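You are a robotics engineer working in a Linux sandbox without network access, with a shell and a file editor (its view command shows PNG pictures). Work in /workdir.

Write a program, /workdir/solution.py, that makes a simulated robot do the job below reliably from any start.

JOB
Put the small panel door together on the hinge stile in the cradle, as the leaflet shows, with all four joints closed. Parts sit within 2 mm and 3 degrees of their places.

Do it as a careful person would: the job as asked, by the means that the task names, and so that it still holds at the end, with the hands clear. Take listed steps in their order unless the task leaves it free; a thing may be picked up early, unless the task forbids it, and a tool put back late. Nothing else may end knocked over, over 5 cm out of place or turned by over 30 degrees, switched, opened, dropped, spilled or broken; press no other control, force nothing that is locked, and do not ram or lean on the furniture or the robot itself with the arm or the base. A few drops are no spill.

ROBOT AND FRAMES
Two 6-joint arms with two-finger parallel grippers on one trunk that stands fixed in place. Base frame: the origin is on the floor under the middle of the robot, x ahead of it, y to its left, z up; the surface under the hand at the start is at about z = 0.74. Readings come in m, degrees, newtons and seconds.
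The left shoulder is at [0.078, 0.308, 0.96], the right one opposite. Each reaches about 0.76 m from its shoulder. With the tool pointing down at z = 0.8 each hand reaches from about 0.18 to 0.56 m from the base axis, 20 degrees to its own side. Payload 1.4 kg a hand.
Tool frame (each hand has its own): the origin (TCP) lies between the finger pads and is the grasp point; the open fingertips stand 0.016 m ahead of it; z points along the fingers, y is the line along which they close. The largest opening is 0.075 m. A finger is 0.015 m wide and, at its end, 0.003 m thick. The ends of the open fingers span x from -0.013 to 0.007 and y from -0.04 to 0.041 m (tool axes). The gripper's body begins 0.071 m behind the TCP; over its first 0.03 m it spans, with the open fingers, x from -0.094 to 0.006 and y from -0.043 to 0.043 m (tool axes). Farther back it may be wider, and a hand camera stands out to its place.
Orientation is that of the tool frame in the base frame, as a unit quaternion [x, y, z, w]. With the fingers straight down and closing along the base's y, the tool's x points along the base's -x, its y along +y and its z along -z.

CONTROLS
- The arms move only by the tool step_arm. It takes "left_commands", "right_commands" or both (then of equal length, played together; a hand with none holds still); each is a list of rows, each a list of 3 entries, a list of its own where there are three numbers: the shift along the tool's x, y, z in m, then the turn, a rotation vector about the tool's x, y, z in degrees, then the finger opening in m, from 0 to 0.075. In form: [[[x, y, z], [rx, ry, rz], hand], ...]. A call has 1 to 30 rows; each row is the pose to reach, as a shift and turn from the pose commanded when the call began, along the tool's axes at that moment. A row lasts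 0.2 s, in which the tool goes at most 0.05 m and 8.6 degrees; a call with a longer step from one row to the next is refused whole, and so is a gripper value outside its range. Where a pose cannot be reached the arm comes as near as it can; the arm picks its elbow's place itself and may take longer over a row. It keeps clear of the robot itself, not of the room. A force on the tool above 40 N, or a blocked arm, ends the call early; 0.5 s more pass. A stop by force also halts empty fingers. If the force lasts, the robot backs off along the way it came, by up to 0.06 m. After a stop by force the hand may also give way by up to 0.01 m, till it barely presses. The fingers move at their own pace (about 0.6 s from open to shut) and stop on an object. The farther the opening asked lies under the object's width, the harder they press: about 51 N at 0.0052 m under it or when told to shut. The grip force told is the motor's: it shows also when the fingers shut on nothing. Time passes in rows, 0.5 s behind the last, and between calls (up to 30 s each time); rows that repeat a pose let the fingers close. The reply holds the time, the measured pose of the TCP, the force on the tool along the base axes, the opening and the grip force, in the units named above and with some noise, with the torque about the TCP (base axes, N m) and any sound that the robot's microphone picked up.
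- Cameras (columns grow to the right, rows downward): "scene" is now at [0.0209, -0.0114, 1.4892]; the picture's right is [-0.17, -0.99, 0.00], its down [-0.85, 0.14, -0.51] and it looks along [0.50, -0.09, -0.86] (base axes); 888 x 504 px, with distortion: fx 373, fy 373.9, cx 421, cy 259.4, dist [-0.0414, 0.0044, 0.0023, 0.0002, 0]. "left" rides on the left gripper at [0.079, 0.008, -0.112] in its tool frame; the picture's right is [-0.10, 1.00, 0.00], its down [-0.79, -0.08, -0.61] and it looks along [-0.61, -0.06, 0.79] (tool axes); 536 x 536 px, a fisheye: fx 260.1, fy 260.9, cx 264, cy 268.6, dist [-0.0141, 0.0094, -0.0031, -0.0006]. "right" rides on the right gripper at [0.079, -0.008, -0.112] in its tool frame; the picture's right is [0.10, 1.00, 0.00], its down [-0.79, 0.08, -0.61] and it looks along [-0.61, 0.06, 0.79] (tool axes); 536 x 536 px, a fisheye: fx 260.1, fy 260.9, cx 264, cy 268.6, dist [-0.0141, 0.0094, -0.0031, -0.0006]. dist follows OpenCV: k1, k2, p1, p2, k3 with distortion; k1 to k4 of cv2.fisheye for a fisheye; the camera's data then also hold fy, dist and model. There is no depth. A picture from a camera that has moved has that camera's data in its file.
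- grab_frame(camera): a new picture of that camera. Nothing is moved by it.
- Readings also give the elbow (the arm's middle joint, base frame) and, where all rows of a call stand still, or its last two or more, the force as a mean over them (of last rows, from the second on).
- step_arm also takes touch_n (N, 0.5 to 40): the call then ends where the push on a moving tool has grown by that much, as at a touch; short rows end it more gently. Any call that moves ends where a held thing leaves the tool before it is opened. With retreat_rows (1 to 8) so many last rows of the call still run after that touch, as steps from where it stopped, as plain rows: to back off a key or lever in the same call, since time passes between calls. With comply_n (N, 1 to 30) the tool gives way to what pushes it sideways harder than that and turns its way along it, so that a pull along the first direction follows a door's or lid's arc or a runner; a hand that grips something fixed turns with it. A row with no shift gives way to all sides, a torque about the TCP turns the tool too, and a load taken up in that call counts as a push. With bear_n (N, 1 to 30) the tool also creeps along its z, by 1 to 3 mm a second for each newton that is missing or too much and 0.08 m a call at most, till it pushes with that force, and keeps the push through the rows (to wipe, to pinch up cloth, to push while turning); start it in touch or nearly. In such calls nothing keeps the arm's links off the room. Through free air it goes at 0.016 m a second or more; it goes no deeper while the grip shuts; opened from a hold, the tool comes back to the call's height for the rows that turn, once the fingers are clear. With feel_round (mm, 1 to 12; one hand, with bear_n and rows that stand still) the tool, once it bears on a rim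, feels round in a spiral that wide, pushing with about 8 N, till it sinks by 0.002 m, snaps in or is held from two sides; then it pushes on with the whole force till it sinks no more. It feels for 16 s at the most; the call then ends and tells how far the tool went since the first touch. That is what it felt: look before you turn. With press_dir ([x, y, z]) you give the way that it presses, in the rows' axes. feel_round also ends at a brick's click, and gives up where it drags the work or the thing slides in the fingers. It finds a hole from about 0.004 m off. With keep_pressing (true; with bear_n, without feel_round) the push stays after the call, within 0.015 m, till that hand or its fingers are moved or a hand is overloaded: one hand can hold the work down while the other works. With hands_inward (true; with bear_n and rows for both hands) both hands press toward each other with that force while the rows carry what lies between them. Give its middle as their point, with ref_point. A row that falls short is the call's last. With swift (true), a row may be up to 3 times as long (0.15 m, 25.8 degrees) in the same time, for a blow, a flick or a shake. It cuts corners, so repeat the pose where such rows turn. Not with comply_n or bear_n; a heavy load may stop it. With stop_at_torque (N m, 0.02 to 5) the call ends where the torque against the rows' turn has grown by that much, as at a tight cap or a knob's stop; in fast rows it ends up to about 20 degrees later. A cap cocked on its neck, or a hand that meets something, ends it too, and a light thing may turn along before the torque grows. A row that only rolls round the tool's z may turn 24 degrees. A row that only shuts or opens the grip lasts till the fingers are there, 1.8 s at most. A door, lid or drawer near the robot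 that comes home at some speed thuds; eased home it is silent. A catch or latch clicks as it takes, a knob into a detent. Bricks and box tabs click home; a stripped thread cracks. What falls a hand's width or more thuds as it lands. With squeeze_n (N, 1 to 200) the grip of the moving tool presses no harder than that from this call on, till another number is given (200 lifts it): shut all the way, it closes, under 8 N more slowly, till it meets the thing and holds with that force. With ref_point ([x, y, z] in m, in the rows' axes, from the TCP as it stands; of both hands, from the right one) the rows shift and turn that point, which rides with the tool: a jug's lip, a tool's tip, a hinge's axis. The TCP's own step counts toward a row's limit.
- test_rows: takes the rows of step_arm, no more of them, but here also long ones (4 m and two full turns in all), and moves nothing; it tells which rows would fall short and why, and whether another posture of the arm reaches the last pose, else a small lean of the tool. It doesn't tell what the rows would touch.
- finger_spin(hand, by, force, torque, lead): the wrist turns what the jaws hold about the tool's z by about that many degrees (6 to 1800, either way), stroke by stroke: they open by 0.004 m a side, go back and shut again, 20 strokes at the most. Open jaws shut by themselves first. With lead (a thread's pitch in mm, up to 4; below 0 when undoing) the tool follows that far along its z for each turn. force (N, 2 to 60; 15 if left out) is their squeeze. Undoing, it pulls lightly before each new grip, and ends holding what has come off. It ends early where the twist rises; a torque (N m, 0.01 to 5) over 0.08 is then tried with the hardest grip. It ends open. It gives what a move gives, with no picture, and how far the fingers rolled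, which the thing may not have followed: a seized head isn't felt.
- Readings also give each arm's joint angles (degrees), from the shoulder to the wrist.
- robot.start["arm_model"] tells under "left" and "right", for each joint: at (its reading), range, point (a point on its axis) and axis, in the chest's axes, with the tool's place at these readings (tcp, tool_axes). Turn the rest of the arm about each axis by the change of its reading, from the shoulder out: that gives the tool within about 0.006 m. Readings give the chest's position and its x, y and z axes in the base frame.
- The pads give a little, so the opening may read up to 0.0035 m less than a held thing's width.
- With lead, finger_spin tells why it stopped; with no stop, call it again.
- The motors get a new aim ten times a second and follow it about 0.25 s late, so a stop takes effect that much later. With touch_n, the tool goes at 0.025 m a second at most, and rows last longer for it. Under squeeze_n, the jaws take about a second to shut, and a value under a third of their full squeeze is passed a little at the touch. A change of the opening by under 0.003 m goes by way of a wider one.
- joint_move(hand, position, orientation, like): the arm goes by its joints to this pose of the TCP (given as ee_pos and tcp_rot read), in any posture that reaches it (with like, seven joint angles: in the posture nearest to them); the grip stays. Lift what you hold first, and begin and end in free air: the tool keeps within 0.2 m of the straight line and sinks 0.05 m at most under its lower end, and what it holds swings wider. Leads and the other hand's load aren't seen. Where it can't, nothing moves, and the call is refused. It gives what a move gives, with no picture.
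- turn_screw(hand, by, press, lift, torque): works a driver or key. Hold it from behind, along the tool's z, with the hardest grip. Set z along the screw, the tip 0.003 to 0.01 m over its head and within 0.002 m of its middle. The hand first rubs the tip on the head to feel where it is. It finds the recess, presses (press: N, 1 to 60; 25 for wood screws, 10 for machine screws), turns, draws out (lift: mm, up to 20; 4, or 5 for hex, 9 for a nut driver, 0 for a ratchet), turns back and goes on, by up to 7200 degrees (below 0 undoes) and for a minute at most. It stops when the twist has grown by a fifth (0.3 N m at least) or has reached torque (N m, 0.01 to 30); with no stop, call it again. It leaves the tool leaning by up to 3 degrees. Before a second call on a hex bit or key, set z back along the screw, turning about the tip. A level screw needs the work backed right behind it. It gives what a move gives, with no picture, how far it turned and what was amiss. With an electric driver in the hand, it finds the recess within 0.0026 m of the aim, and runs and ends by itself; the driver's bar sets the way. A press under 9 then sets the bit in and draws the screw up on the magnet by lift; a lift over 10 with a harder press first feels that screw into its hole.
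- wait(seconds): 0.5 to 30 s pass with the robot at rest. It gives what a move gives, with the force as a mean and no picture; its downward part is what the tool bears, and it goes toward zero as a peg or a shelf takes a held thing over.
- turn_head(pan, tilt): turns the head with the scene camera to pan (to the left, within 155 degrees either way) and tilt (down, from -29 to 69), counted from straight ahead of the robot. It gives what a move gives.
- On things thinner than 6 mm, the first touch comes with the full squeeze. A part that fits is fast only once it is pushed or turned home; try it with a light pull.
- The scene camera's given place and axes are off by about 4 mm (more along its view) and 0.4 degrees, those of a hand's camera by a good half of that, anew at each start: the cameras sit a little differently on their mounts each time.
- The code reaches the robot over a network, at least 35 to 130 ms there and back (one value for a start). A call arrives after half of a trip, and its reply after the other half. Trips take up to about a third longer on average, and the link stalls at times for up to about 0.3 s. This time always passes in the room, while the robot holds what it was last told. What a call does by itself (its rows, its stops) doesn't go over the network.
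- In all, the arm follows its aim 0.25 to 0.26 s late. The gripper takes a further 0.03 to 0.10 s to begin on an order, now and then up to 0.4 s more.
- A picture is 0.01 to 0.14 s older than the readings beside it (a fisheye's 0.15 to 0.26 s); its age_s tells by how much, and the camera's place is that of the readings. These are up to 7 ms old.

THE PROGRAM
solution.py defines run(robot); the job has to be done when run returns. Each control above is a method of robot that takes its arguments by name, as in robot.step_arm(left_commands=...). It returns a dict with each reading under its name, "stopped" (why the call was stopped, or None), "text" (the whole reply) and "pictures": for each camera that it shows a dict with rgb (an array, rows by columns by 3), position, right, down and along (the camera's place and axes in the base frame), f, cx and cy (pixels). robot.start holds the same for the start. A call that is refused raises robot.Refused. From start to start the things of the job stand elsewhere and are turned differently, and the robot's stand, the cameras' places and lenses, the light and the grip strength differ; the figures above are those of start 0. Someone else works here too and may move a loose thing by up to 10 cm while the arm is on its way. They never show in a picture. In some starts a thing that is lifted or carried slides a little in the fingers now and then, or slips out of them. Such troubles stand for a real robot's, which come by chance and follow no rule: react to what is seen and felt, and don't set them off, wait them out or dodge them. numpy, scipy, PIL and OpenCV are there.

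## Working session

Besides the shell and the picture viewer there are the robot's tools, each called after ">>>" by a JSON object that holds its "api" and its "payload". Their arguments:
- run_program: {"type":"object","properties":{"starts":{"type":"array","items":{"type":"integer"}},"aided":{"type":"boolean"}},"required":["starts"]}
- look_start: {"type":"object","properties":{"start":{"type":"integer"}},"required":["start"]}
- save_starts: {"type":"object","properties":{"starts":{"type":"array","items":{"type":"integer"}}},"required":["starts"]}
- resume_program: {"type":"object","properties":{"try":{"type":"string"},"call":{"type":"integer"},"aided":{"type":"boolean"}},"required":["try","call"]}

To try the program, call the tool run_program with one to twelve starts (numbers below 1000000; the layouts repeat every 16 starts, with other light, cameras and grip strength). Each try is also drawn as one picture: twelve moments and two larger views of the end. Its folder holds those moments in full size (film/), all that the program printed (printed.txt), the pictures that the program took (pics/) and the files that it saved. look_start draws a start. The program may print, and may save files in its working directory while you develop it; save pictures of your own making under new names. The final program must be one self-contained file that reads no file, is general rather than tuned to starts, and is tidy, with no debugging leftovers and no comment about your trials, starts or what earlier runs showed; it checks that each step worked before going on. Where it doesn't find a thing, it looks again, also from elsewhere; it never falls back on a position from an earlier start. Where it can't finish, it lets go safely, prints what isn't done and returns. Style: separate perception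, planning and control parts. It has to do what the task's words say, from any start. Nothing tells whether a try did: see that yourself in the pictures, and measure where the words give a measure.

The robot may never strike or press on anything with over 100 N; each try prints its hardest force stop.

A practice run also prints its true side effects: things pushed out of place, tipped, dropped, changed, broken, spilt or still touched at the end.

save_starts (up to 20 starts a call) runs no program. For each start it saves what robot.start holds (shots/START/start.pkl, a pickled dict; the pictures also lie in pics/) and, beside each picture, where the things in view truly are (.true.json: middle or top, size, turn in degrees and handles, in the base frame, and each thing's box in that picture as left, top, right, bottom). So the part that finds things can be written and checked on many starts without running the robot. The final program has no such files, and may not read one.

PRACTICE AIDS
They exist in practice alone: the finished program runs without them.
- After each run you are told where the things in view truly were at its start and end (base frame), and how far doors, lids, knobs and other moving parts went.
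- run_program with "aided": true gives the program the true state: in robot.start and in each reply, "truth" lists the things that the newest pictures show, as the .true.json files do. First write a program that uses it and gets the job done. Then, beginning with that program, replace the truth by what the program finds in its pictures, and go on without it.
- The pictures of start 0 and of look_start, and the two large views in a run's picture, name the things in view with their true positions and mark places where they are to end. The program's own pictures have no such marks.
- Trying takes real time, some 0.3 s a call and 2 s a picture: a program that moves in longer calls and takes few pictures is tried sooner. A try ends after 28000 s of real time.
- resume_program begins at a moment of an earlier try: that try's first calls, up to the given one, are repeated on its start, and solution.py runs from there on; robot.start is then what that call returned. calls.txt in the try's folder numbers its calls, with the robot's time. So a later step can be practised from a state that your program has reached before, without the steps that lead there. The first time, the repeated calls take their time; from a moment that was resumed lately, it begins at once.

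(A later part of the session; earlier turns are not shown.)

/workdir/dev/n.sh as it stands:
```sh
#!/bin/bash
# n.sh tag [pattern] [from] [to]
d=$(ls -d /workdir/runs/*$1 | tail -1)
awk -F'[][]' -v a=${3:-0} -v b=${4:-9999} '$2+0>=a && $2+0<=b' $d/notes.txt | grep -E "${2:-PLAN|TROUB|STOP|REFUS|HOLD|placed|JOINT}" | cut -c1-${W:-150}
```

```bash
cd /workdir/dev; ls ../runs | tail -8; ls ../runs/034_start263 | grep -v fit | head -20; W=200 ./n.sh 034_start263 'PLAN|TROUBLE|discover|drag' | head -40; cat slidetest.py; cat p1_geo.py p3_robot.py | sed -n 95,240p
```

```text
033_start261
033_start262
033_start263
033_start264
033_start265
033_start267
033_start269
034_start260
from plantest import *
def sim(i,n,T=None,seated=(),steps=6):
    bench,B,C=layout(i);F=[Seat.in_door(RAIL,C,e) for e in (-1,1)]
    for m,e in seated: B[m].T=F[e].home
    F=[f for e,f in enumerate(F) if e not in [x[1] for x in seated]] if n[0]=='r' else [Seat.in_door(B[n].shape,C)]
    if n=='stile': B['panel'].T=Seat.in_door(PANEL,C).home
    if T is not None: B[n].T=T
    print('==',i,n,B[n].T[:2,3])
    for k in range(steps):
        t=time.time();p=Planner(cal,bench,[b for b in B.values() if b is not B[n]],B[n],F).plan();print('   ',say(p,B[n],C),round(time.time()-t),'s',flush=True)
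        if not p.steps: break
        s=p.steps[-1]
        if s[0]=='drag': B[n].T=blend(B[n].T,s[2][-1]@inv(s[2][0])@B[n].T,.92)
        elif len(s[2].goals)==1: B[n].T=s[3]
        else: break
def flat(sh,x,y,yaw): return spun(stance(sh,0,90)[None],np.array([yaw*DEG]),[x,y,0])[0]
if __name__=='__main__':
    for i in (0,4,7):
        B=layout(i)[1];sim(i,max(('rail 1','rail 2'),key=lambda n:B[n].T[0,3]))
    sim(1,'rail 2',flat(RAIL,.626,.032,-5),[('rail 1',1)])
    both=[('rail 1',1),('rail 2',0)]
    sim(13,'panel',flat(PANEL,.39,-.05,20),both);sim(3,'panel',flat(PANEL,.42,-.1,70),both)
    return nudged(A, s * difference(B, A))


def frame(p, z, y):
    z = unit(z)
    y = unit(np.asarray(y, float) - z * np.dot(y, z))
    return pose(np.column_stack([np.cross(y, z), y, z]), p)


def skew(v):
    return np.array([[0, -v[2], v[1]], [v[2], 0, -v[0]], [-v[1], v[0], 0]])


def spread(shift, turn, axes=None):
    """Covariance of a nudge from standard deviations in mm and degrees."""
    cov = np.diag(np.concatenate([np.ones(3) * shift * MM, np.ones(3) * turn * DEG]) ** 2)
    if axes is None:
        return cov
    Q = np.kron(np.eye(2), axes[:3, :3])
    return Q @ cov @ Q.T


# ======================================================================================================
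# The robot's build: kinematics and outline
# ======================================================================================================

SIDES = {'left': 1.0, 'right': -1.0}
Q_LOW = np.array([-148, -88, 2, -88, 2, -118]) * DEG
Q_HIGH = np.array([173, 118, 175, 88, 178, 118]) * DEG
STIFFNESS = np.array([80, 80, 80, 10, 10, 10.0])
UPPER_ARM, FOREARM, FOREARM_SET = 0.264, np.hypot(0.245, 0.06), np.arctan2(0.06, 0.245)
WRIST = np.array([-0.044, 0, -0.1663])
CAMERA_BALLS = np.array([(x, 0, -122, 13) for x in (0, 25, 50)] + [(84, y, -120, 24) for y in (-6, 6)]) * MM
HAND_BLOCKS = Shape([box((-94, 6), 43, (-170, -63)), box((-55, 7), 40, (-63, -25))])
LINK = Shape([box(42, 42, 42)])
OPEN = 0.075


def forward(side, q):
    """The tool's pose for joint angles or a stack of them."""
    s, q = SIDES[side], np.asarray(q)
    c, n, zero = np.cos(q[..., 0:1]), -s * np.sin(q[..., 0:1]), 0 * q[..., 0:1]
    out, across = np.concatenate([c, n, zero], -1), np.concatenate([-n, c, zero], -1)

    def toward(angle):
        return out * np.sin(angle) + UP * np.cos(angle)

    pitch, swing, roll = q[..., 1:4].sum(-1, keepdims=True), s * (q[..., 4:5] - np.pi / 2), -s * q[..., 5:6]
    z = toward(pitch) * np.cos(swing) + across * np.sin(swing)
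    under = toward(pitch + np.pi / 2)
    x = under * np.cos(roll) + np.cross(z, under) * np.sin(roll)
    wrist = ([.06, .3 * s, .96] + .02 * out + UPPER_ARM * toward(q[..., 1:2])
             + FOREARM * toward(q[..., 1:2] + q[..., 2:3] - FOREARM_SET) + .074 * toward(pitch))
    T = np.zeros(q.shape[:-1] + (4, 4))
    T[..., :3, :] = np.stack([x, np.cross(z, x), z, wrist - WRIST[0] * x - WRIST[2] * z], -1)
    T[..., 3, 3] = 1
    return T


def jacobian(side, q, point=None):
    """Nudge of a point riding with the tool, the TCP by default, per radian of each joint."""
    T, *moved = forward(side, q + np.vstack([np.zeros(6), 1e-6 * np.eye(6)]))
    rider = np.eye(4) if point is None else inv(T) @ pose(None, point)
    return np.array([difference(M @ rider, T @ rider) for M in moved]).T / 1e-6


def joints(side, T):
    """Joint angles for a tool pose or a stack of them; NaN where the arm is too short."""
    s = SIDES[side]
    x, z = T[..., :3, 0], T[..., :3, 2]
    w = T[..., :3, 3] + T[..., :3, :3] @ WRIST - [.06, .3 * s, .96]
    heading = np.arctan2(w[..., 1], w[..., 0])
    c, n = np.cos(heading), np.sin(heading)
    pitch = np.arctan2(-z[..., 2], z[..., 0] * c + z[..., 1] * n)
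    swing = np.arcsin(np.clip(z[..., 1] * c - z[..., 0] * n, -1, 1))
    top = np.stack([c * np.sin(pitch), n * np.sin(pitch), np.cos(pitch)], -1)
    roll = np.arctan2(-(np.cross(top, x) * z).sum(-1), -(top * x).sum(-1))
    out = np.hypot(w[..., 0], w[..., 1]) - .02 - .074 * np.cos(pitch)
    high = w[..., 2] + .074 * np.sin(pitch)
    d = np.hypot(out, high)
    d = np.where((d < UPPER_ARM + FOREARM - 1e-6) & (d > 0.05), d, np.nan)
    shoulder = np.arctan2(out, high) - np.arccos((UPPER_ARM ** 2 + d * d - FOREARM ** 2) / (2 * UPPER_ARM * d))
    elbow = np.pi - np.arccos((UPPER_ARM ** 2 + FOREARM ** 2 - d * d) / (2 * UPPER_ARM * FOREARM)) + FOREARM_SET
    return np.stack([-s * heading, shoulder, elbow, pitch - shoulder - elbow + np.pi / 2, np.pi / 2 + s * swing, -s * roll], -1)


def slack(q):
    """Degrees that the joints have left to their limits, the stretched elbow included."""
    room = np.minimum(q - Q_LOW, Q_HIGH - q)
    room[..., 2] = np.minimum(room[..., 2], 0.5 * (q[..., 2] - FOREARM_SET) - 6 * DEG)
    return np.nan_to_num(room.min(-1) / DEG, nan=-99.0)


def camera_mount(side):
    s = SIDES[side]
    return frame([0.079, 0.0083 * s, -0.1125], [-0.6077, -0.0588 * s, 0.792], [-0.7884, -0.0749 * s, -0.6105])


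def hand_outline(width):
    """Convex pieces of the fingers and the gripper's body, as corner points in the tool frame."""
    def section(s, z, back, thick):
        return [(x, s * (width / 2 / MM + y), z) for x in (-back, 7) for y in (0, thick)]

    pieces = []
    for s in (1, -1):
        pieces += [section(s, 16, 8, 3) + section(s, -25, 42, 11), section(s, -25, 42, 11) + section(s, -62, 70, 24) + section(s, -70, 75, 24)]
    pieces.append(list(itertools.product((-94, 6), (-43, 43), (-63, -95))))
    pieces.append(list(itertools.product((-74, -14), (-30, 30), (-95, -170))))
    return [np.array(piece) * MM for piece in pieces]


def wire(corners, count=5):
    """Points along all chords of a convex piece, so that its outline stays right in a fisheye."""
    return np.vstack([np.linspace(a, b, count) for a, b in itertools.combinations(corners, 2)])


def hand_balls(width):
    """Centres and radii of balls that fill out a hand, in the tool frame; the camera's are for either side."""
    balls = []
    for s in (1, -1):
        for z, back, thick in ((14.5, 8, 3), (4, 17, 5), (-8, 28, 7), (-25, 42, 11), (-42, 55, 16), (-60, 70, 24)):
            r = thick / 2
            balls += [(x, s * (width / 2 / MM + r), z, r) for x in np.linspace(r - back, 7 - r, 2 if z > 0 else 3)]
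    balls += [(x, y, -77, 15) for x in (-80, -56, -32, -8) for y in (-31, 0, 31)]
    balls += [(-44, 0, z, 33) for z in (-112, -140, -166)]
    balls = np.vstack([np.array(balls) * MM, CAMERA_BALLS])
    return balls[:, :3], balls[:, 3]


def arm_balls(side, q):
    """Centres and radii of balls along the links, for a stack of joint angles."""
    s = SIDES[side]
    out = np.stack([np.cos(q[:, 0]), -s * np.sin(q[:, 0]), 0 * q[:, 0]], -1)

    def toward(angle):
        return out * np.sin(angle)[:, None] + UP * np.cos(angle)[:, None]

    shoulder = [.06, .3 * s, .96] + .02 * out
    elbow = shoulder + UPPER_ARM * toward(q[:, 1])
    wrist = elbow + FOREARM * toward(q[:, 1] + q[:, 2] - FOREARM_SET)
    pitch = q[:, 1:4].sum(1)
    swivel = wrist + .074 * toward(pitch) + .05 * toward(pitch - np.pi / 2)
    centres = [(shoulder + elbow) / 2, elbow] + [elbow + k * (wrist - elbow) for k in (.25, .5, .75, 1)] + [(wrist + swivel) / 2, swivel]
    return np.stack(centres, 1), np.array([.05, .06, .05, .045, .04, .042, .042, .04])

ls: cannot access '../runs/034_start263': No such file or directory
ls: cannot access '/workdir/runs/*034_start263': No such file or directory
awk: fatal: cannot open file `/notes.txt' for reading: No such file or directory
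```

```bash
cd /workdir/dev; cat p8_control.py; grep -n "def " p8z_hands.py; sed -n '/def press/,$p' p8z_hands.py
```

```text
# ======================================================================================================
# Control: moving the arms
# ======================================================================================================

class Arm:
    """Drives one arm by its joint angles and keeps track of what it was told and what it holds."""

    TREMOR = np.array([0.42, 1.1, -0.9, 0.65, 0.55, 0.55]) * DEG

    def __init__(self, robot, side):
        self.robot, self.side, self.calibration = robot, side, Calibration(side)
        self.grip, self.load, self.girth, self.bias = OPEN, None, 0, np.zeros(6)
        self._note(robot.start)
        self.aim = self.q

    def _note(self, reply):
        T = pose(Rotation.from_quat(reply[self.side + '_tcp_rot']).as_matrix(), reply[self.side + '_ee_pos'])
        q = joints(self.side, T)
        read = np.delete(reply[self.side + '_joint angles'], 2) * DEG
        self.q = q if np.abs(q - read).max() < 0.5 * DEG else read
        self.width = reply[self.side + '_grip_width']
        self.force = np.array(reply[self.side + '_ft_force'])  #D

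    @property
    def tool(self):
        return self.calibration.tool(self.q)

    @property
    def margin(self):
        """The room to keep from things on the way, which shrinks as the arm is calibrated."""
        return 0.02 + 0.035 / (1 + len(self.calibration.postures)) ** 2

    @property
    def held(self):
        return self.load.at(self.tool @ self.load.T)

    def links(self):
        centres, radii = arm_balls(self.side, (self.q + self.calibration.bend(self.q))[None])
        return apply(self.calibration.base, centres[0]), radii

    def synchronise(self):
        """Commands the present pose outright, so that later steps count from a known one."""
        self.aim, self.bias = np.clip(self.q, Q_LOW + DEG, Q_HIGH - DEG), np.zeros(6)
        T = forward(self.side, self.aim)
        try:
            self._note(self.robot.joint_move(hand=self.side, position=T[:3, 3].tolist(),
                                             orientation=Rotation.from_matrix(T[:3, :3]).as_quat().tolist()))
        except self.robot.Refused:
            pass

    def play(self, postures):
        """Passes through the postures, one row each unless a step is too long for that."""
        rows, last = [], self.aim
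        for q in postures:
            q = np.clip(q, Q_LOW + 0.3 * DEG, Q_HIGH - 0.3 * DEG)
            q[2] = max(q[2], FOREARM_SET + 4 * DEG)
            for count in itertools.count(1):
                steps = np.linspace(last, q, count + 1)
                tools = forward(self.side, steps)
                moves = np.array([apart(a, b) for a, b in zip(tools, tools[1:])])
                if (moves.max(0) <= [0.04, 8 * DEG]).all() and np.abs(q - last).max() / count < 12 * DEG:
                    break
            rows += list(steps[1:])
            last = q
        for first in range(0, len(rows), 30):
            back, batch = inv(forward(self.side, self.aim)), rows[first:first + 30]
            commands = [[D[:3, 3].tolist(), (rotvec(D) / DEG).tolist(), self.grip] for D in back @ forward(self.side, batch)]
            reply = self.robot.step_arm(**{self.side + '_commands': commands})
            self._note(reply)
            self.aim = self.q if reply['stopped'] else batch[-1]
            if self.load and self.width < 0.35 * self.girth:
                name, self.load = self.load.name, None
                raise Trouble(f'the {name} has slipped out of the {self.side} hand')
            if reply['stopped']:
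                raise Trouble(f'the {self.side} arm was stopped: {reply["stopped"]}')
            if 'out of reach' in reply['text']:
                raise Trouble(f'the {self.side} arm fell short')

    def tremble(self, way, fading=10, lead=0):
        """Follows the readings in way with a tremor, which frees the joints of their friction and then fades."""
        rows = np.array(list(way) + [way[-1]] * (fading + 1)) + self.bias + lead
        size = np.concatenate([np.full(len(way), 0.9), np.linspace(1, 0.35, fading), [0]])
        self.play(rows + np.outer(size * (-1) ** (np.arange(len(rows)) // 2), self.TREMOR))

    def settle(self, way, tolerance=1.2 * MM, tries=2):
        """Follows the readings in way through free air and comes to rest at the last, learning the joints' sag."""
        for _ in range(tries):
            self.tremble(way)
            error = way[-1] - self.q
            shift, turn = apart(forward(self.side, way[-1]), forward(self.side, self.q))
            if shift > 4 * MM: note('  settle', error / DEG * 10, f'{shift / MM:.1f}mm {turn / DEG:.2f}', 'bias', self.bias / DEG * 10)  #D
            if shift > 18 * MM or turn > 4 * DEG:
                raise Trouble(f'the {self.side} arm is held back')
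            self.bias = np.clip(self.bias + np.where(np.abs(error) > 0.3 * DEG, 0.8, 0.5) * error, -2.2 * DEG, 2.2 * DEG)
            if shift + 0.08 * turn < tolerance:
                break
            way = way[-1:]

    def line(self, T, step=6 * MM):
        """Readings along the straight way from the present true pose to T."""
        start = self.tool
        shift, turn = apart(T, start)
        count = max(1, int(np.ceil(max(shift / step, turn / (step / 0.15)))))
        q = self.calibration.joints(np.array([blend(start, T, (i + 1) / count) for i in range(count)]))
        if not (self.calibration.slack(q) > -2).all():
            raise Trouble(f'the {self.side} arm cannot reach')
        return list(q)

    def glide(self, T, **options):
        """Goes straight through free air to the true pose T."""
        self.settle(self.line(T), **options)

    def effort(self, force, point, q=None):
        """The lead of the command over the joints, now or at q, at which the tool exerts a force at a point."""
        return jacobian(self.side, self.q if q is None else q, point)[:3].T @ force / STIFFNESS

        self.grip = float(np.clip(opening, 0, OPEN))
        self.play([self.aim] * 3)


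11:    def __init__(self, arms, sight):
15:    def other(self, arm):
18:    def space(self, arm, alone=False):
23:    def travel(self, arm, q):
27:    def park(self, arm):
31:    def go(self, arm, T):
40:    def withdraw(self, arm):
44:    def peek(self, arms, targets, merit, distance, unsure=(), room=0.01):
58:    def _behold(self, arm, part, unsure=False):
64:    def _grasp(self, arm, part, grip):
93:    def _let_go(self, arm, opening):
98:    def look_over(self, arm):
103:        def merit(eyes):
117:    def check_load(self, arm, eyes=None):
126:    def set_down_here(self, arm):
134:    def follow(self, part, steps):
143:    def take(self, part, side, grip, rise):
152:    def hand_over(self, part, side, T, grip):
170:    def drag(self, part, side, way, width):
189:    def _watcher(self, arm, seat):
202:        def merit(eyes):
215:    def _letting_go_height(self, arm, seat, goal, planned):
226:    def fit(self, part, side, seat, goal, short, opening):
233:        def station_at(heights):
236:        def tool_at(offsets):
239:        def measure():
251:        def line_up(offsets):
257:        def feel_for_way(station, now, attempt):
268:        def lower(station):
324:    def press(self, side, T, force):
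    def press(self, side, T, force):
        """Pushes straight down with the shut fingertips, which touch at the tool pose T."""
        arm = self.arms[side]
        self.park(self.other(arm))
        arm.set_grip(0)
        self.go(arm, raised(T, 0.025))
        self.sight.look([arm])
        arm.glide(raised(T, 4 * MM))
        way, tips = arm.line(T), apply(T, 0.016 * UP)
        for share in (0.3, 0.65, 1, 0.5, 0):
            arm.tremble(way, 3, arm.effort(-share * force * UP, tips))
            note('  press', share, difference(arm.tool, T)[:3] / MM, arm.force)  #D
            way = way[-1:]
        arm.tremble(arm.line(raised(T, 0.025)), 0)
```

```bash
cd /workdir/dev; sed -n 1,188p p8z_hands.py; cat plantest.py; ls ../runs/033_start263; cat ../runs/033_start263/printed.txt
```

```text
# ======================================================================================================
# Control: looking, taking, sliding and fitting
# ======================================================================================================

PARKED = np.array([-55, -12, 115, 72, 90, 0]) * DEG


class Hands:
    """Carries out the steps of a plan with both arms, watching each as it goes."""

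    def __init__(self, arms, sight):
        self.arms, self.sight = arms, sight
        self.purpose, self.mishaps = None, []

    def other(self, arm):
        return next(a for a in self.arms.values() if a is not arm)

    def space(self, arm, alone=False):
        other = self.other(arm)
        centres, radii = Space(other.calibration, None, [], other.width, other.load).balls(other.q[None])
        return Space(arm.calibration, self.sight.bench, self.sight.bodies, arm.width, arm.load, None if alone else (centres[0], radii))

    def travel(self, arm, q):
        arm.calibration.correct()
        arm.play([posture + arm.bias for posture in self.space(arm).path(arm.q, q, arm.margin)])

    def park(self, arm):
        if np.abs(arm.q - PARKED).max() > 5 * DEG:
            self.travel(arm, PARKED)

    def go(self, arm, T):
        """Travels to the true tool pose T and comes to rest there."""
        arm.calibration.correct()
        q = arm.calibration.joints(T)
        if arm.calibration.slack(q) < -1.5:
            raise Trouble(f'the {arm.side} arm cannot reach')
        self.travel(arm, q)
        arm.settle([q])

    def withdraw(self, arm):
        """Draws a hand that is among things straight out."""
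        arm.tremble(self.space(arm).way_out(arm.q, 0.02), 4)

    def peek(self, arms, targets, merit, distance, unsure=(), room=0.01):
        """Looks at the target points with whichever of the arms gets the best view of them. Returns the fit."""
        options = []
        for arm in arms:
            arm.calibration.correct()
            options.append((*viewpoint(self.space(arm, True), arm.q, targets, self.sight.bodies, merit, arm.margin + room, distance), arm))
        _, q, arm = max(options, key=lambda option: option[0])
        if q is None:
            raise Trouble('there is no place to look from')
        self.park(self.other(arm))
        self.travel(arm, q)
        arm.settle([q], tries=1)
        return self.sight.look([arm], unsure)

    def _behold(self, arm, part, unsure=False):
        """Looks at a part that the hand is closing in on, and forgets its place if it is not there."""
        if not self.sight.confirms(part, self.sight.look([arm], [part] * unsure), 40):
            part.doubtful = True
            raise Trouble(f'the {part.name} is not where it was')

    def _grasp(self, arm, part, grip):
        arm.set_grip(grip.opening)
        arm.calibration.correct()
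        askew = grip.askew is not None
        stops = [backed(grip.askew if askew else grip.T, distance) for distance in (0.04, 0.018, 0)]
        way = self.space(arm).way_out(arm.calibration.joints(part.T @ stops[0]), 0.02)
        if len(way) > 2:
            stops.insert(0, inv(part.T) @ arm.calibration.tool(way[-1]))
        self.go(arm, part.T @ stops[0])
        part.cov = part.cov + spread([3, 3, 1], [0.5, 0.5, 2])
        self._behold(arm, part, True)
        for stop in stops[1:]:
            arm.glide(part.T @ stop)
            self._behold(arm, part)
        if apart(arm.tool, part.T @ stops[-1])[0] > 2 * MM:
            arm.glide(part.T @ stops[-1])
        note('before close', difference(arm.tool, part.T @ stops[-1]) / ([MM] * 3 + [DEG] * 3))  #D
        for opening in np.arange(grip.opening, 0.012, -0.005)[1:] if askew else []:
            arm.set_grip(opening)
        arm.set_grip(0)
        note('width', arm.width)  #D
        if not grip.width - 4 * MM < arm.width < (grip.opening - 6 * MM if askew else grip.width + 2 * MM):
            arm.set_grip(grip.opening)
            part.doubtful = True
            raise Trouble(f'the {arm.side} hand did not get hold of the {part.name}')
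        self.sight.bodies.remove(part)
        part.anchor = None
        arm.load, arm.girth = part.at(inv(grip.T) if askew else inv(arm.tool) @ part.T), grip.width

    def _let_go(self, arm, opening):
        arm.load = None
        arm.set_grip(opening)
        arm.tremble(arm.line(backed(arm.tool, 0.04)), 0)

    def look_over(self, arm):
        """Lets the other hand see the held part from the side and against the bench, where a slide or a pivot shows."""
        watcher, held, bench = self.other(arm), arm.held, self.sight.bench
        watcher.calibration.correct()

        def merit(eyes):
            rays = held.corners - eyes[:, None]
            behind = eyes[:, None] + rays * ((TABLE_Z - eyes[:, 2:]) / np.minimum(rays[..., 2], -1e-3))[..., None]
            frontal = np.abs(directions(eyes - held.T[:3, 3]) @ arm.tool[:3, 1])
            return 5 * np.minimum(frontal, 0.7) + 2 * (bench.inside(behind) > 0).mean(1)

        links = [Body('link', LINK, pose(None, centre)) for centre in arm.links()[0][2:]]
        hiders = self.sight.bodies + links + [Body('hand', HAND_BLOCKS, arm.tool)]
        q = viewpoint(self.space(watcher), watcher.q, held.corners, hiders, merit, 0.05, (0.2, 0.33))[1]
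        if q is not None:
            self.travel(watcher, q)
            watcher.settle([q], tries=1)
            self.sight.find_load(arm, watcher)

    def check_load(self, arm, eyes=None):
        """Measures how a part sits in the hand, searching more widely if it is not seen where it was."""
        for doubt in (spread(3, 3), spread(8, 8)):
            arm.load.cov = doubt
            self.sight.look(eyes or [arm])
            if not arm.load.doubtful:
                return
        raise Trouble(f'the {arm.load.name} is not as it should be in the hand')

    def set_down_here(self, arm):
        """Lowers the held part straight onto whatever is under it and lets go."""
        drops = np.array([raised(arm.tool, -drop) for drop in np.arange(0, 0.3, 3 * MM)])
        q, room, gap = self.space(arm).rate(drops)
        way = q[:max(1, np.cumprod((room > 0) & (gap > min(gap[0], 0) - MM)).sum())]
        arm.tremble(way, 2)
        self._let_go(arm, arm.girth + 0.02)

    def follow(self, part, steps):
        """Does the steps; the side and tool pose at which one goes wrong are kept, so that the next plan tries another."""
        try:
            for action, *details in steps:
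                getattr(self, action)(part, *details)
        except Trouble:
            self.mishaps.append(self.purpose)
            raise

    def take(self, part, side, grip, rise):
        arm, self.purpose = self.arms[side], (side, part.T @ grip.T)
        self.park(self.other(arm))
        self._grasp(arm, part, grip)
        T0 = arm.load.T  #D
        arm.tremble(arm.line(raised(arm.tool, rise), 4 * MM), 6)
        self.check_load(arm)
        note('in hand', difference(arm.load.T, T0) / ([MM] * 3 + [DEG] * 3), tru(self, arm.held))  #D

    def hand_over(self, part, side, T, grip):
        giver, taker = self.arms[side], self.other(self.arms[side])
        self.go(giver, T @ inv(giver.load.T))
        self.look_over(giver)
        if giver.load.doubtful:
            self.check_load(giver)
        part.T, part.cov, load, giver.load = giver.held.T, spread(4, 1.5), giver.load, None
        self.sight.bodies.append(part)
        try:
            self._grasp(taker, part, grip)
        except Trouble:
            self.sight.bodies.remove(part)
            giver.load = load
            raise
        self._let_go(giver, giver.girth + 0.028)
        self.check_load(taker)
        self.park(giver)

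    def drag(self, part, side, way, width):
        arm, planned, self.purpose = self.arms[side], part.T, (side, way[0])
        self.park(self.other(arm))
        arm.set_grip(width)
        self.go(arm, raised(way[0], 0.02))
        part.cov = part.cov + spread([3, 3, 1], [0.5, 0.5, 2])
        self._behold(arm, part, True)
        way = way + pose(np.zeros((3, 3)), (part.T - planned)[:3, 3] * [1, 1, 0]) * [[1], [1], [1], [0]]
        arm.glide(raised(way[0], 3 * MM))
        tips = apply(way[0], 0.016 * UP)
        arm.tremble(arm.line(way[0]), 4, arm.effort(-5 * UP, tips))
        start, shares = arm.tool, np.linspace(0, 1, 2 + int(np.dot(apart(*way[:2]), [1 / (6 * MM), 1 / (3 * DEG)])))[1:]
        trail = arm.calibration.joints(np.array([blend(a, b, s) for a, b in zip(way, way[1:]) for s in shares]))
        arm.tremble([q + arm.effort(-5 * UP, apply(arm.calibration.tool(q), 0.016 * UP), q) for q in trail], 3)
        move = difference(arm.tool @ inv(start) @ part.T, part.T) * 0.9
        part.T, part.cov = nudged(part.T, move * [1, 1, 0, 0, 0, 1]), spread([10, 10, 0.5], [0.5, 0.5, 10])
        arm.tremble(arm.line(raised(arm.tool, 0.02)), 6)
        self._behold(arm, part, True)

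from dv import *
LAY=pickle.load(open('layouts.pkl','rb'))
def layout(i):
    b,B=LAY[i];bench=Bench.__new__(Bench);c=b[:,:2];e=np.roll(c,-1,0)-c;bench.inward=directions(e[:,::-1]*[-1,1]);bench.levels=(c*bench.inward).sum(1);bench.front=np.argmin(e[:,1]);B={n:Body(n,globals()[s],T) for n,s,T in B};C=B['cradle'].T
    if i==1: B['rail 2'].T=spun(stance(RAIL,0,64)[None],np.array([-16*DEG]),[.542,.217,0])[0]
    if i==8: B['rail 1'].T=spun(stance(RAIL,0,90,19)[None],np.array([-43*DEG]),[.567,.169,0])[0]
    if i==10: B['rail 2'].T=spun(stance(RAIL,90,90)[None],np.array([B['rail 2'].T[1,2]*0+np.arctan2(B['rail 2'].T[0,2],-B['rail 2'].T[1,2])]),[*B['rail 2'].T[:2,3],0])[0]
    return bench,B,C
cal={s:Calibration(s) for s in SIDES}
if __name__=='__main__':
  for i in map(int,sys.argv[2:]) if sys.argv[2:] else range(16):
    bench,B,C=layout(i);t=time.time()
    def P(n,F): return Planner(cal,bench,[b for b in B.values() if b is not B[n]],B[n],F).plan()
    F=[Seat.in_door(RAIL,C,e) for e in (-1,1)]
    if 'r' in sys.argv[1]:
      for n in ('rail 1','rail 2'):
        print(i,n,B[n].T[:2,3],' || '.join(say(P(n,[f]),B[n],C) for f in F),round(time.time()-t))
    B['rail 1'].T,B['rail 2'].T=F[0].home,F[1].home
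    if 'p' in sys.argv[1]:
      for n,sh in (('panel',PANEL),('stile',STILE)):
        f=Seat.in_door(sh,C);print(i,n,say(P(n,[f]),B[n],C),round(time.time()-t));B[n].T=f.home
calls.txt
film
film.png
pics
printed.txt
solution.py
Setback: the rail 1 is not where it was.
Setback: found no way to bring the rail 1 to its place.
Setback: found no way to bring the rail 1 to its place.
Setback: found no way to bring the rail 1 to its place.
Setback: found no way to bring the rail 1 to its place.
Setback: found no way to bring the rail 1 to its place.
Setback: found no way to bring the rail 1 to its place.
Setback: found no way to bring the rail 1 to its place.
Setback: found no way to bring the rail 1 to its place.
Setback: found no way to bring the rail 1 to its place.
Setback: found no way to bring the rail 1 to its place.
Setback: found no way to bring the rail 1 to its place.
Setback: found no way to bring the rail 1 to its place.
Setback: found no way to bring the rail 1 to its place.
Setback: found no way to bring the rail 1 to its place.
Setback: found no way to bring the rail 1 to its place.
Setback: found no way to bring the rail 1 to its place.
Setback: found no way to bring the rail 1 to its place.
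Setback: found no way to bring the rail 1 to its place.
Setback: found no way to bring the rail 1 to its place.
Setback: found no way to bring the rail 1 to its place.
The door is not finished; not in place: rail 1, panel, stile.
```

```bash
cd /workdir/dev; cat /tmp/sv_new.txt | diff - /tmp/sv_old.txt; grep -n "def say" -A16 d_show.py; cat d_log.py; sed -n 1,95p p1_geo.py | grep -n "def " 
```

```text
4c4
< 030_start170 [] [] ['rail 2']
---
> 030_start170 [] ['door rail 14'] ['rail 1', 'rail 2']
8c8
< 031_start180 [] ['door rail 14'] ['rail 1', 'rail 2']
---
> 031_start180 [] [] ['rail 2']
10a11,23
> 031_start184 [] ['door rail 14'] ['rail 2']
> 031_start185 [] [] []
> 031_start186 [] [] ['rail 2']
> 031_start187 [] [] []
> 031_start188 [] ['door rail 13', 'door rail 17', 'plywood panel 14', 'plain stile 14', 'panel rest 14'] ['rail 2']
> 031_start191 [] [] []
> 031_start204 [] ['door rail 13'] ['rail 2']
> 031_start216 [] [] ['rail 2']
> 032_start218 [] [] ['rail 2']
> 032_start220 [] [] ['rail 2']
> 032_start234 [] [] ['rail 2']
> 032_start250 [] [] ['rail 2']
> done
69:def say(p,part,C):
70-    o=f'{p.merit:.1f} '
71-    for s in p.steps:
72-        if s[0]=='take': g=s[2];o+=f"take {s[1][0]} w{g.width*1e3:.0f}/{g.opening*1e3:.0f} at{(g.T[:3,3]*1e3).round().astype(int)} tilt{np.degrees(np.arccos(-(part.T@g.T)[2,2])):.0f}; "
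73-        elif s[0]=='fit' and len(s[2].goals)==1: o+=f'lay {s[3][:2,3]}'
74-        elif s[0]=='fit': o+=f"fit {s[1][0]} x{apply(inv(C),s[3][:3,3])[0]:.1f} z{(10*(inv(C)@s[3]@g.T)[:3,2]).round().astype(int)} short {s[4]*1e3:.0f}"
75-        
76-        elif s[0]=='hand_over': g=s[3];o+=f"HAND {s[2][:3,3]} to w{g.width*1e3:.0f} at{(g.T[:3,3]*1e3).round().astype(int)}; "
77-        else: o+=s[0]+' '+s[1][0]+f' by {difference(s[2][-1]@inv(s[2][0])@part.T,part.T)[[0,1,5]]/[MM,MM,DEG]} tilt {np.degrees(np.arccos(-s[2][0][2,2])):.0f} w{s[3]}'
78-    return o
79-
80-def dump_faces(sight,fit):
81-    if not _OUT: return
82-    for b in fit.bodies:
83-        if b.shape is not RAIL or fit.support(b)[0]<.4: continue
84-        g=(b.groove>3 or b not in sight.bodies) or true_groove(JOB,b)
85-        for v in fit.views:

import pickle as _pickle, traceback as _tb, time as _time
np.set_printoptions(precision=1,suppress=True,linewidth=170)
class _Logged:
    def __init__(s,r):
        s._r=r;s.start=r.start;s.Refused=r.Refused;s.log=[('start',{},r.start)]
    def __getattr__(s,n):
        f=getattr(s._r,n)
        def g(**k):
            try: r=f(**k)
            except s.Refused as e:
                s.log.append((n,k,{'refused':str(e)}));note('REFUSED',n,str(e)[:200]);raise
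            s.log.append((n,k,r))
            if r.get('stopped'): note('STOP',str(r['stopped'])[:150])
            return r
        return g
_run=run
def run(robot):
    global _calls,_OUT
    r=_Logged(robot);t=_time.process_time();_OUT=getattr(robot,'out','.') if type(robot).__name__=='Replay' else '.';_calls=lambda:len(r.log)-1
    try: _run(r)
    except Exception as e: print('CRASH',repr(e)[:200],[(f.name,f.lineno) for f in _tb.extract_tb(e.__traceback__)][-5:])
    finally:
        if _OUT=='.': _pickle.dump(r.log,open('log.pkl','wb'))
        print('calls',len(r.log)-1,'cpu',round(_time.process_time()-t))
27:def unit(v):
32:def directions(vectors):
36:def pose(R=None, p=(0, 0, 0)):
44:def inv(T):
48:def rot(vector):
52:def rotvec(T):
61:def apply(T, points):
65:def place(T, points):
70:def shifted(T, d):
74:def turned(T, vector, about):
79:def nudged(T, d):
84:def difference(A, B):
89:def apart(A, B):
94:def blend(A, B, s):
```

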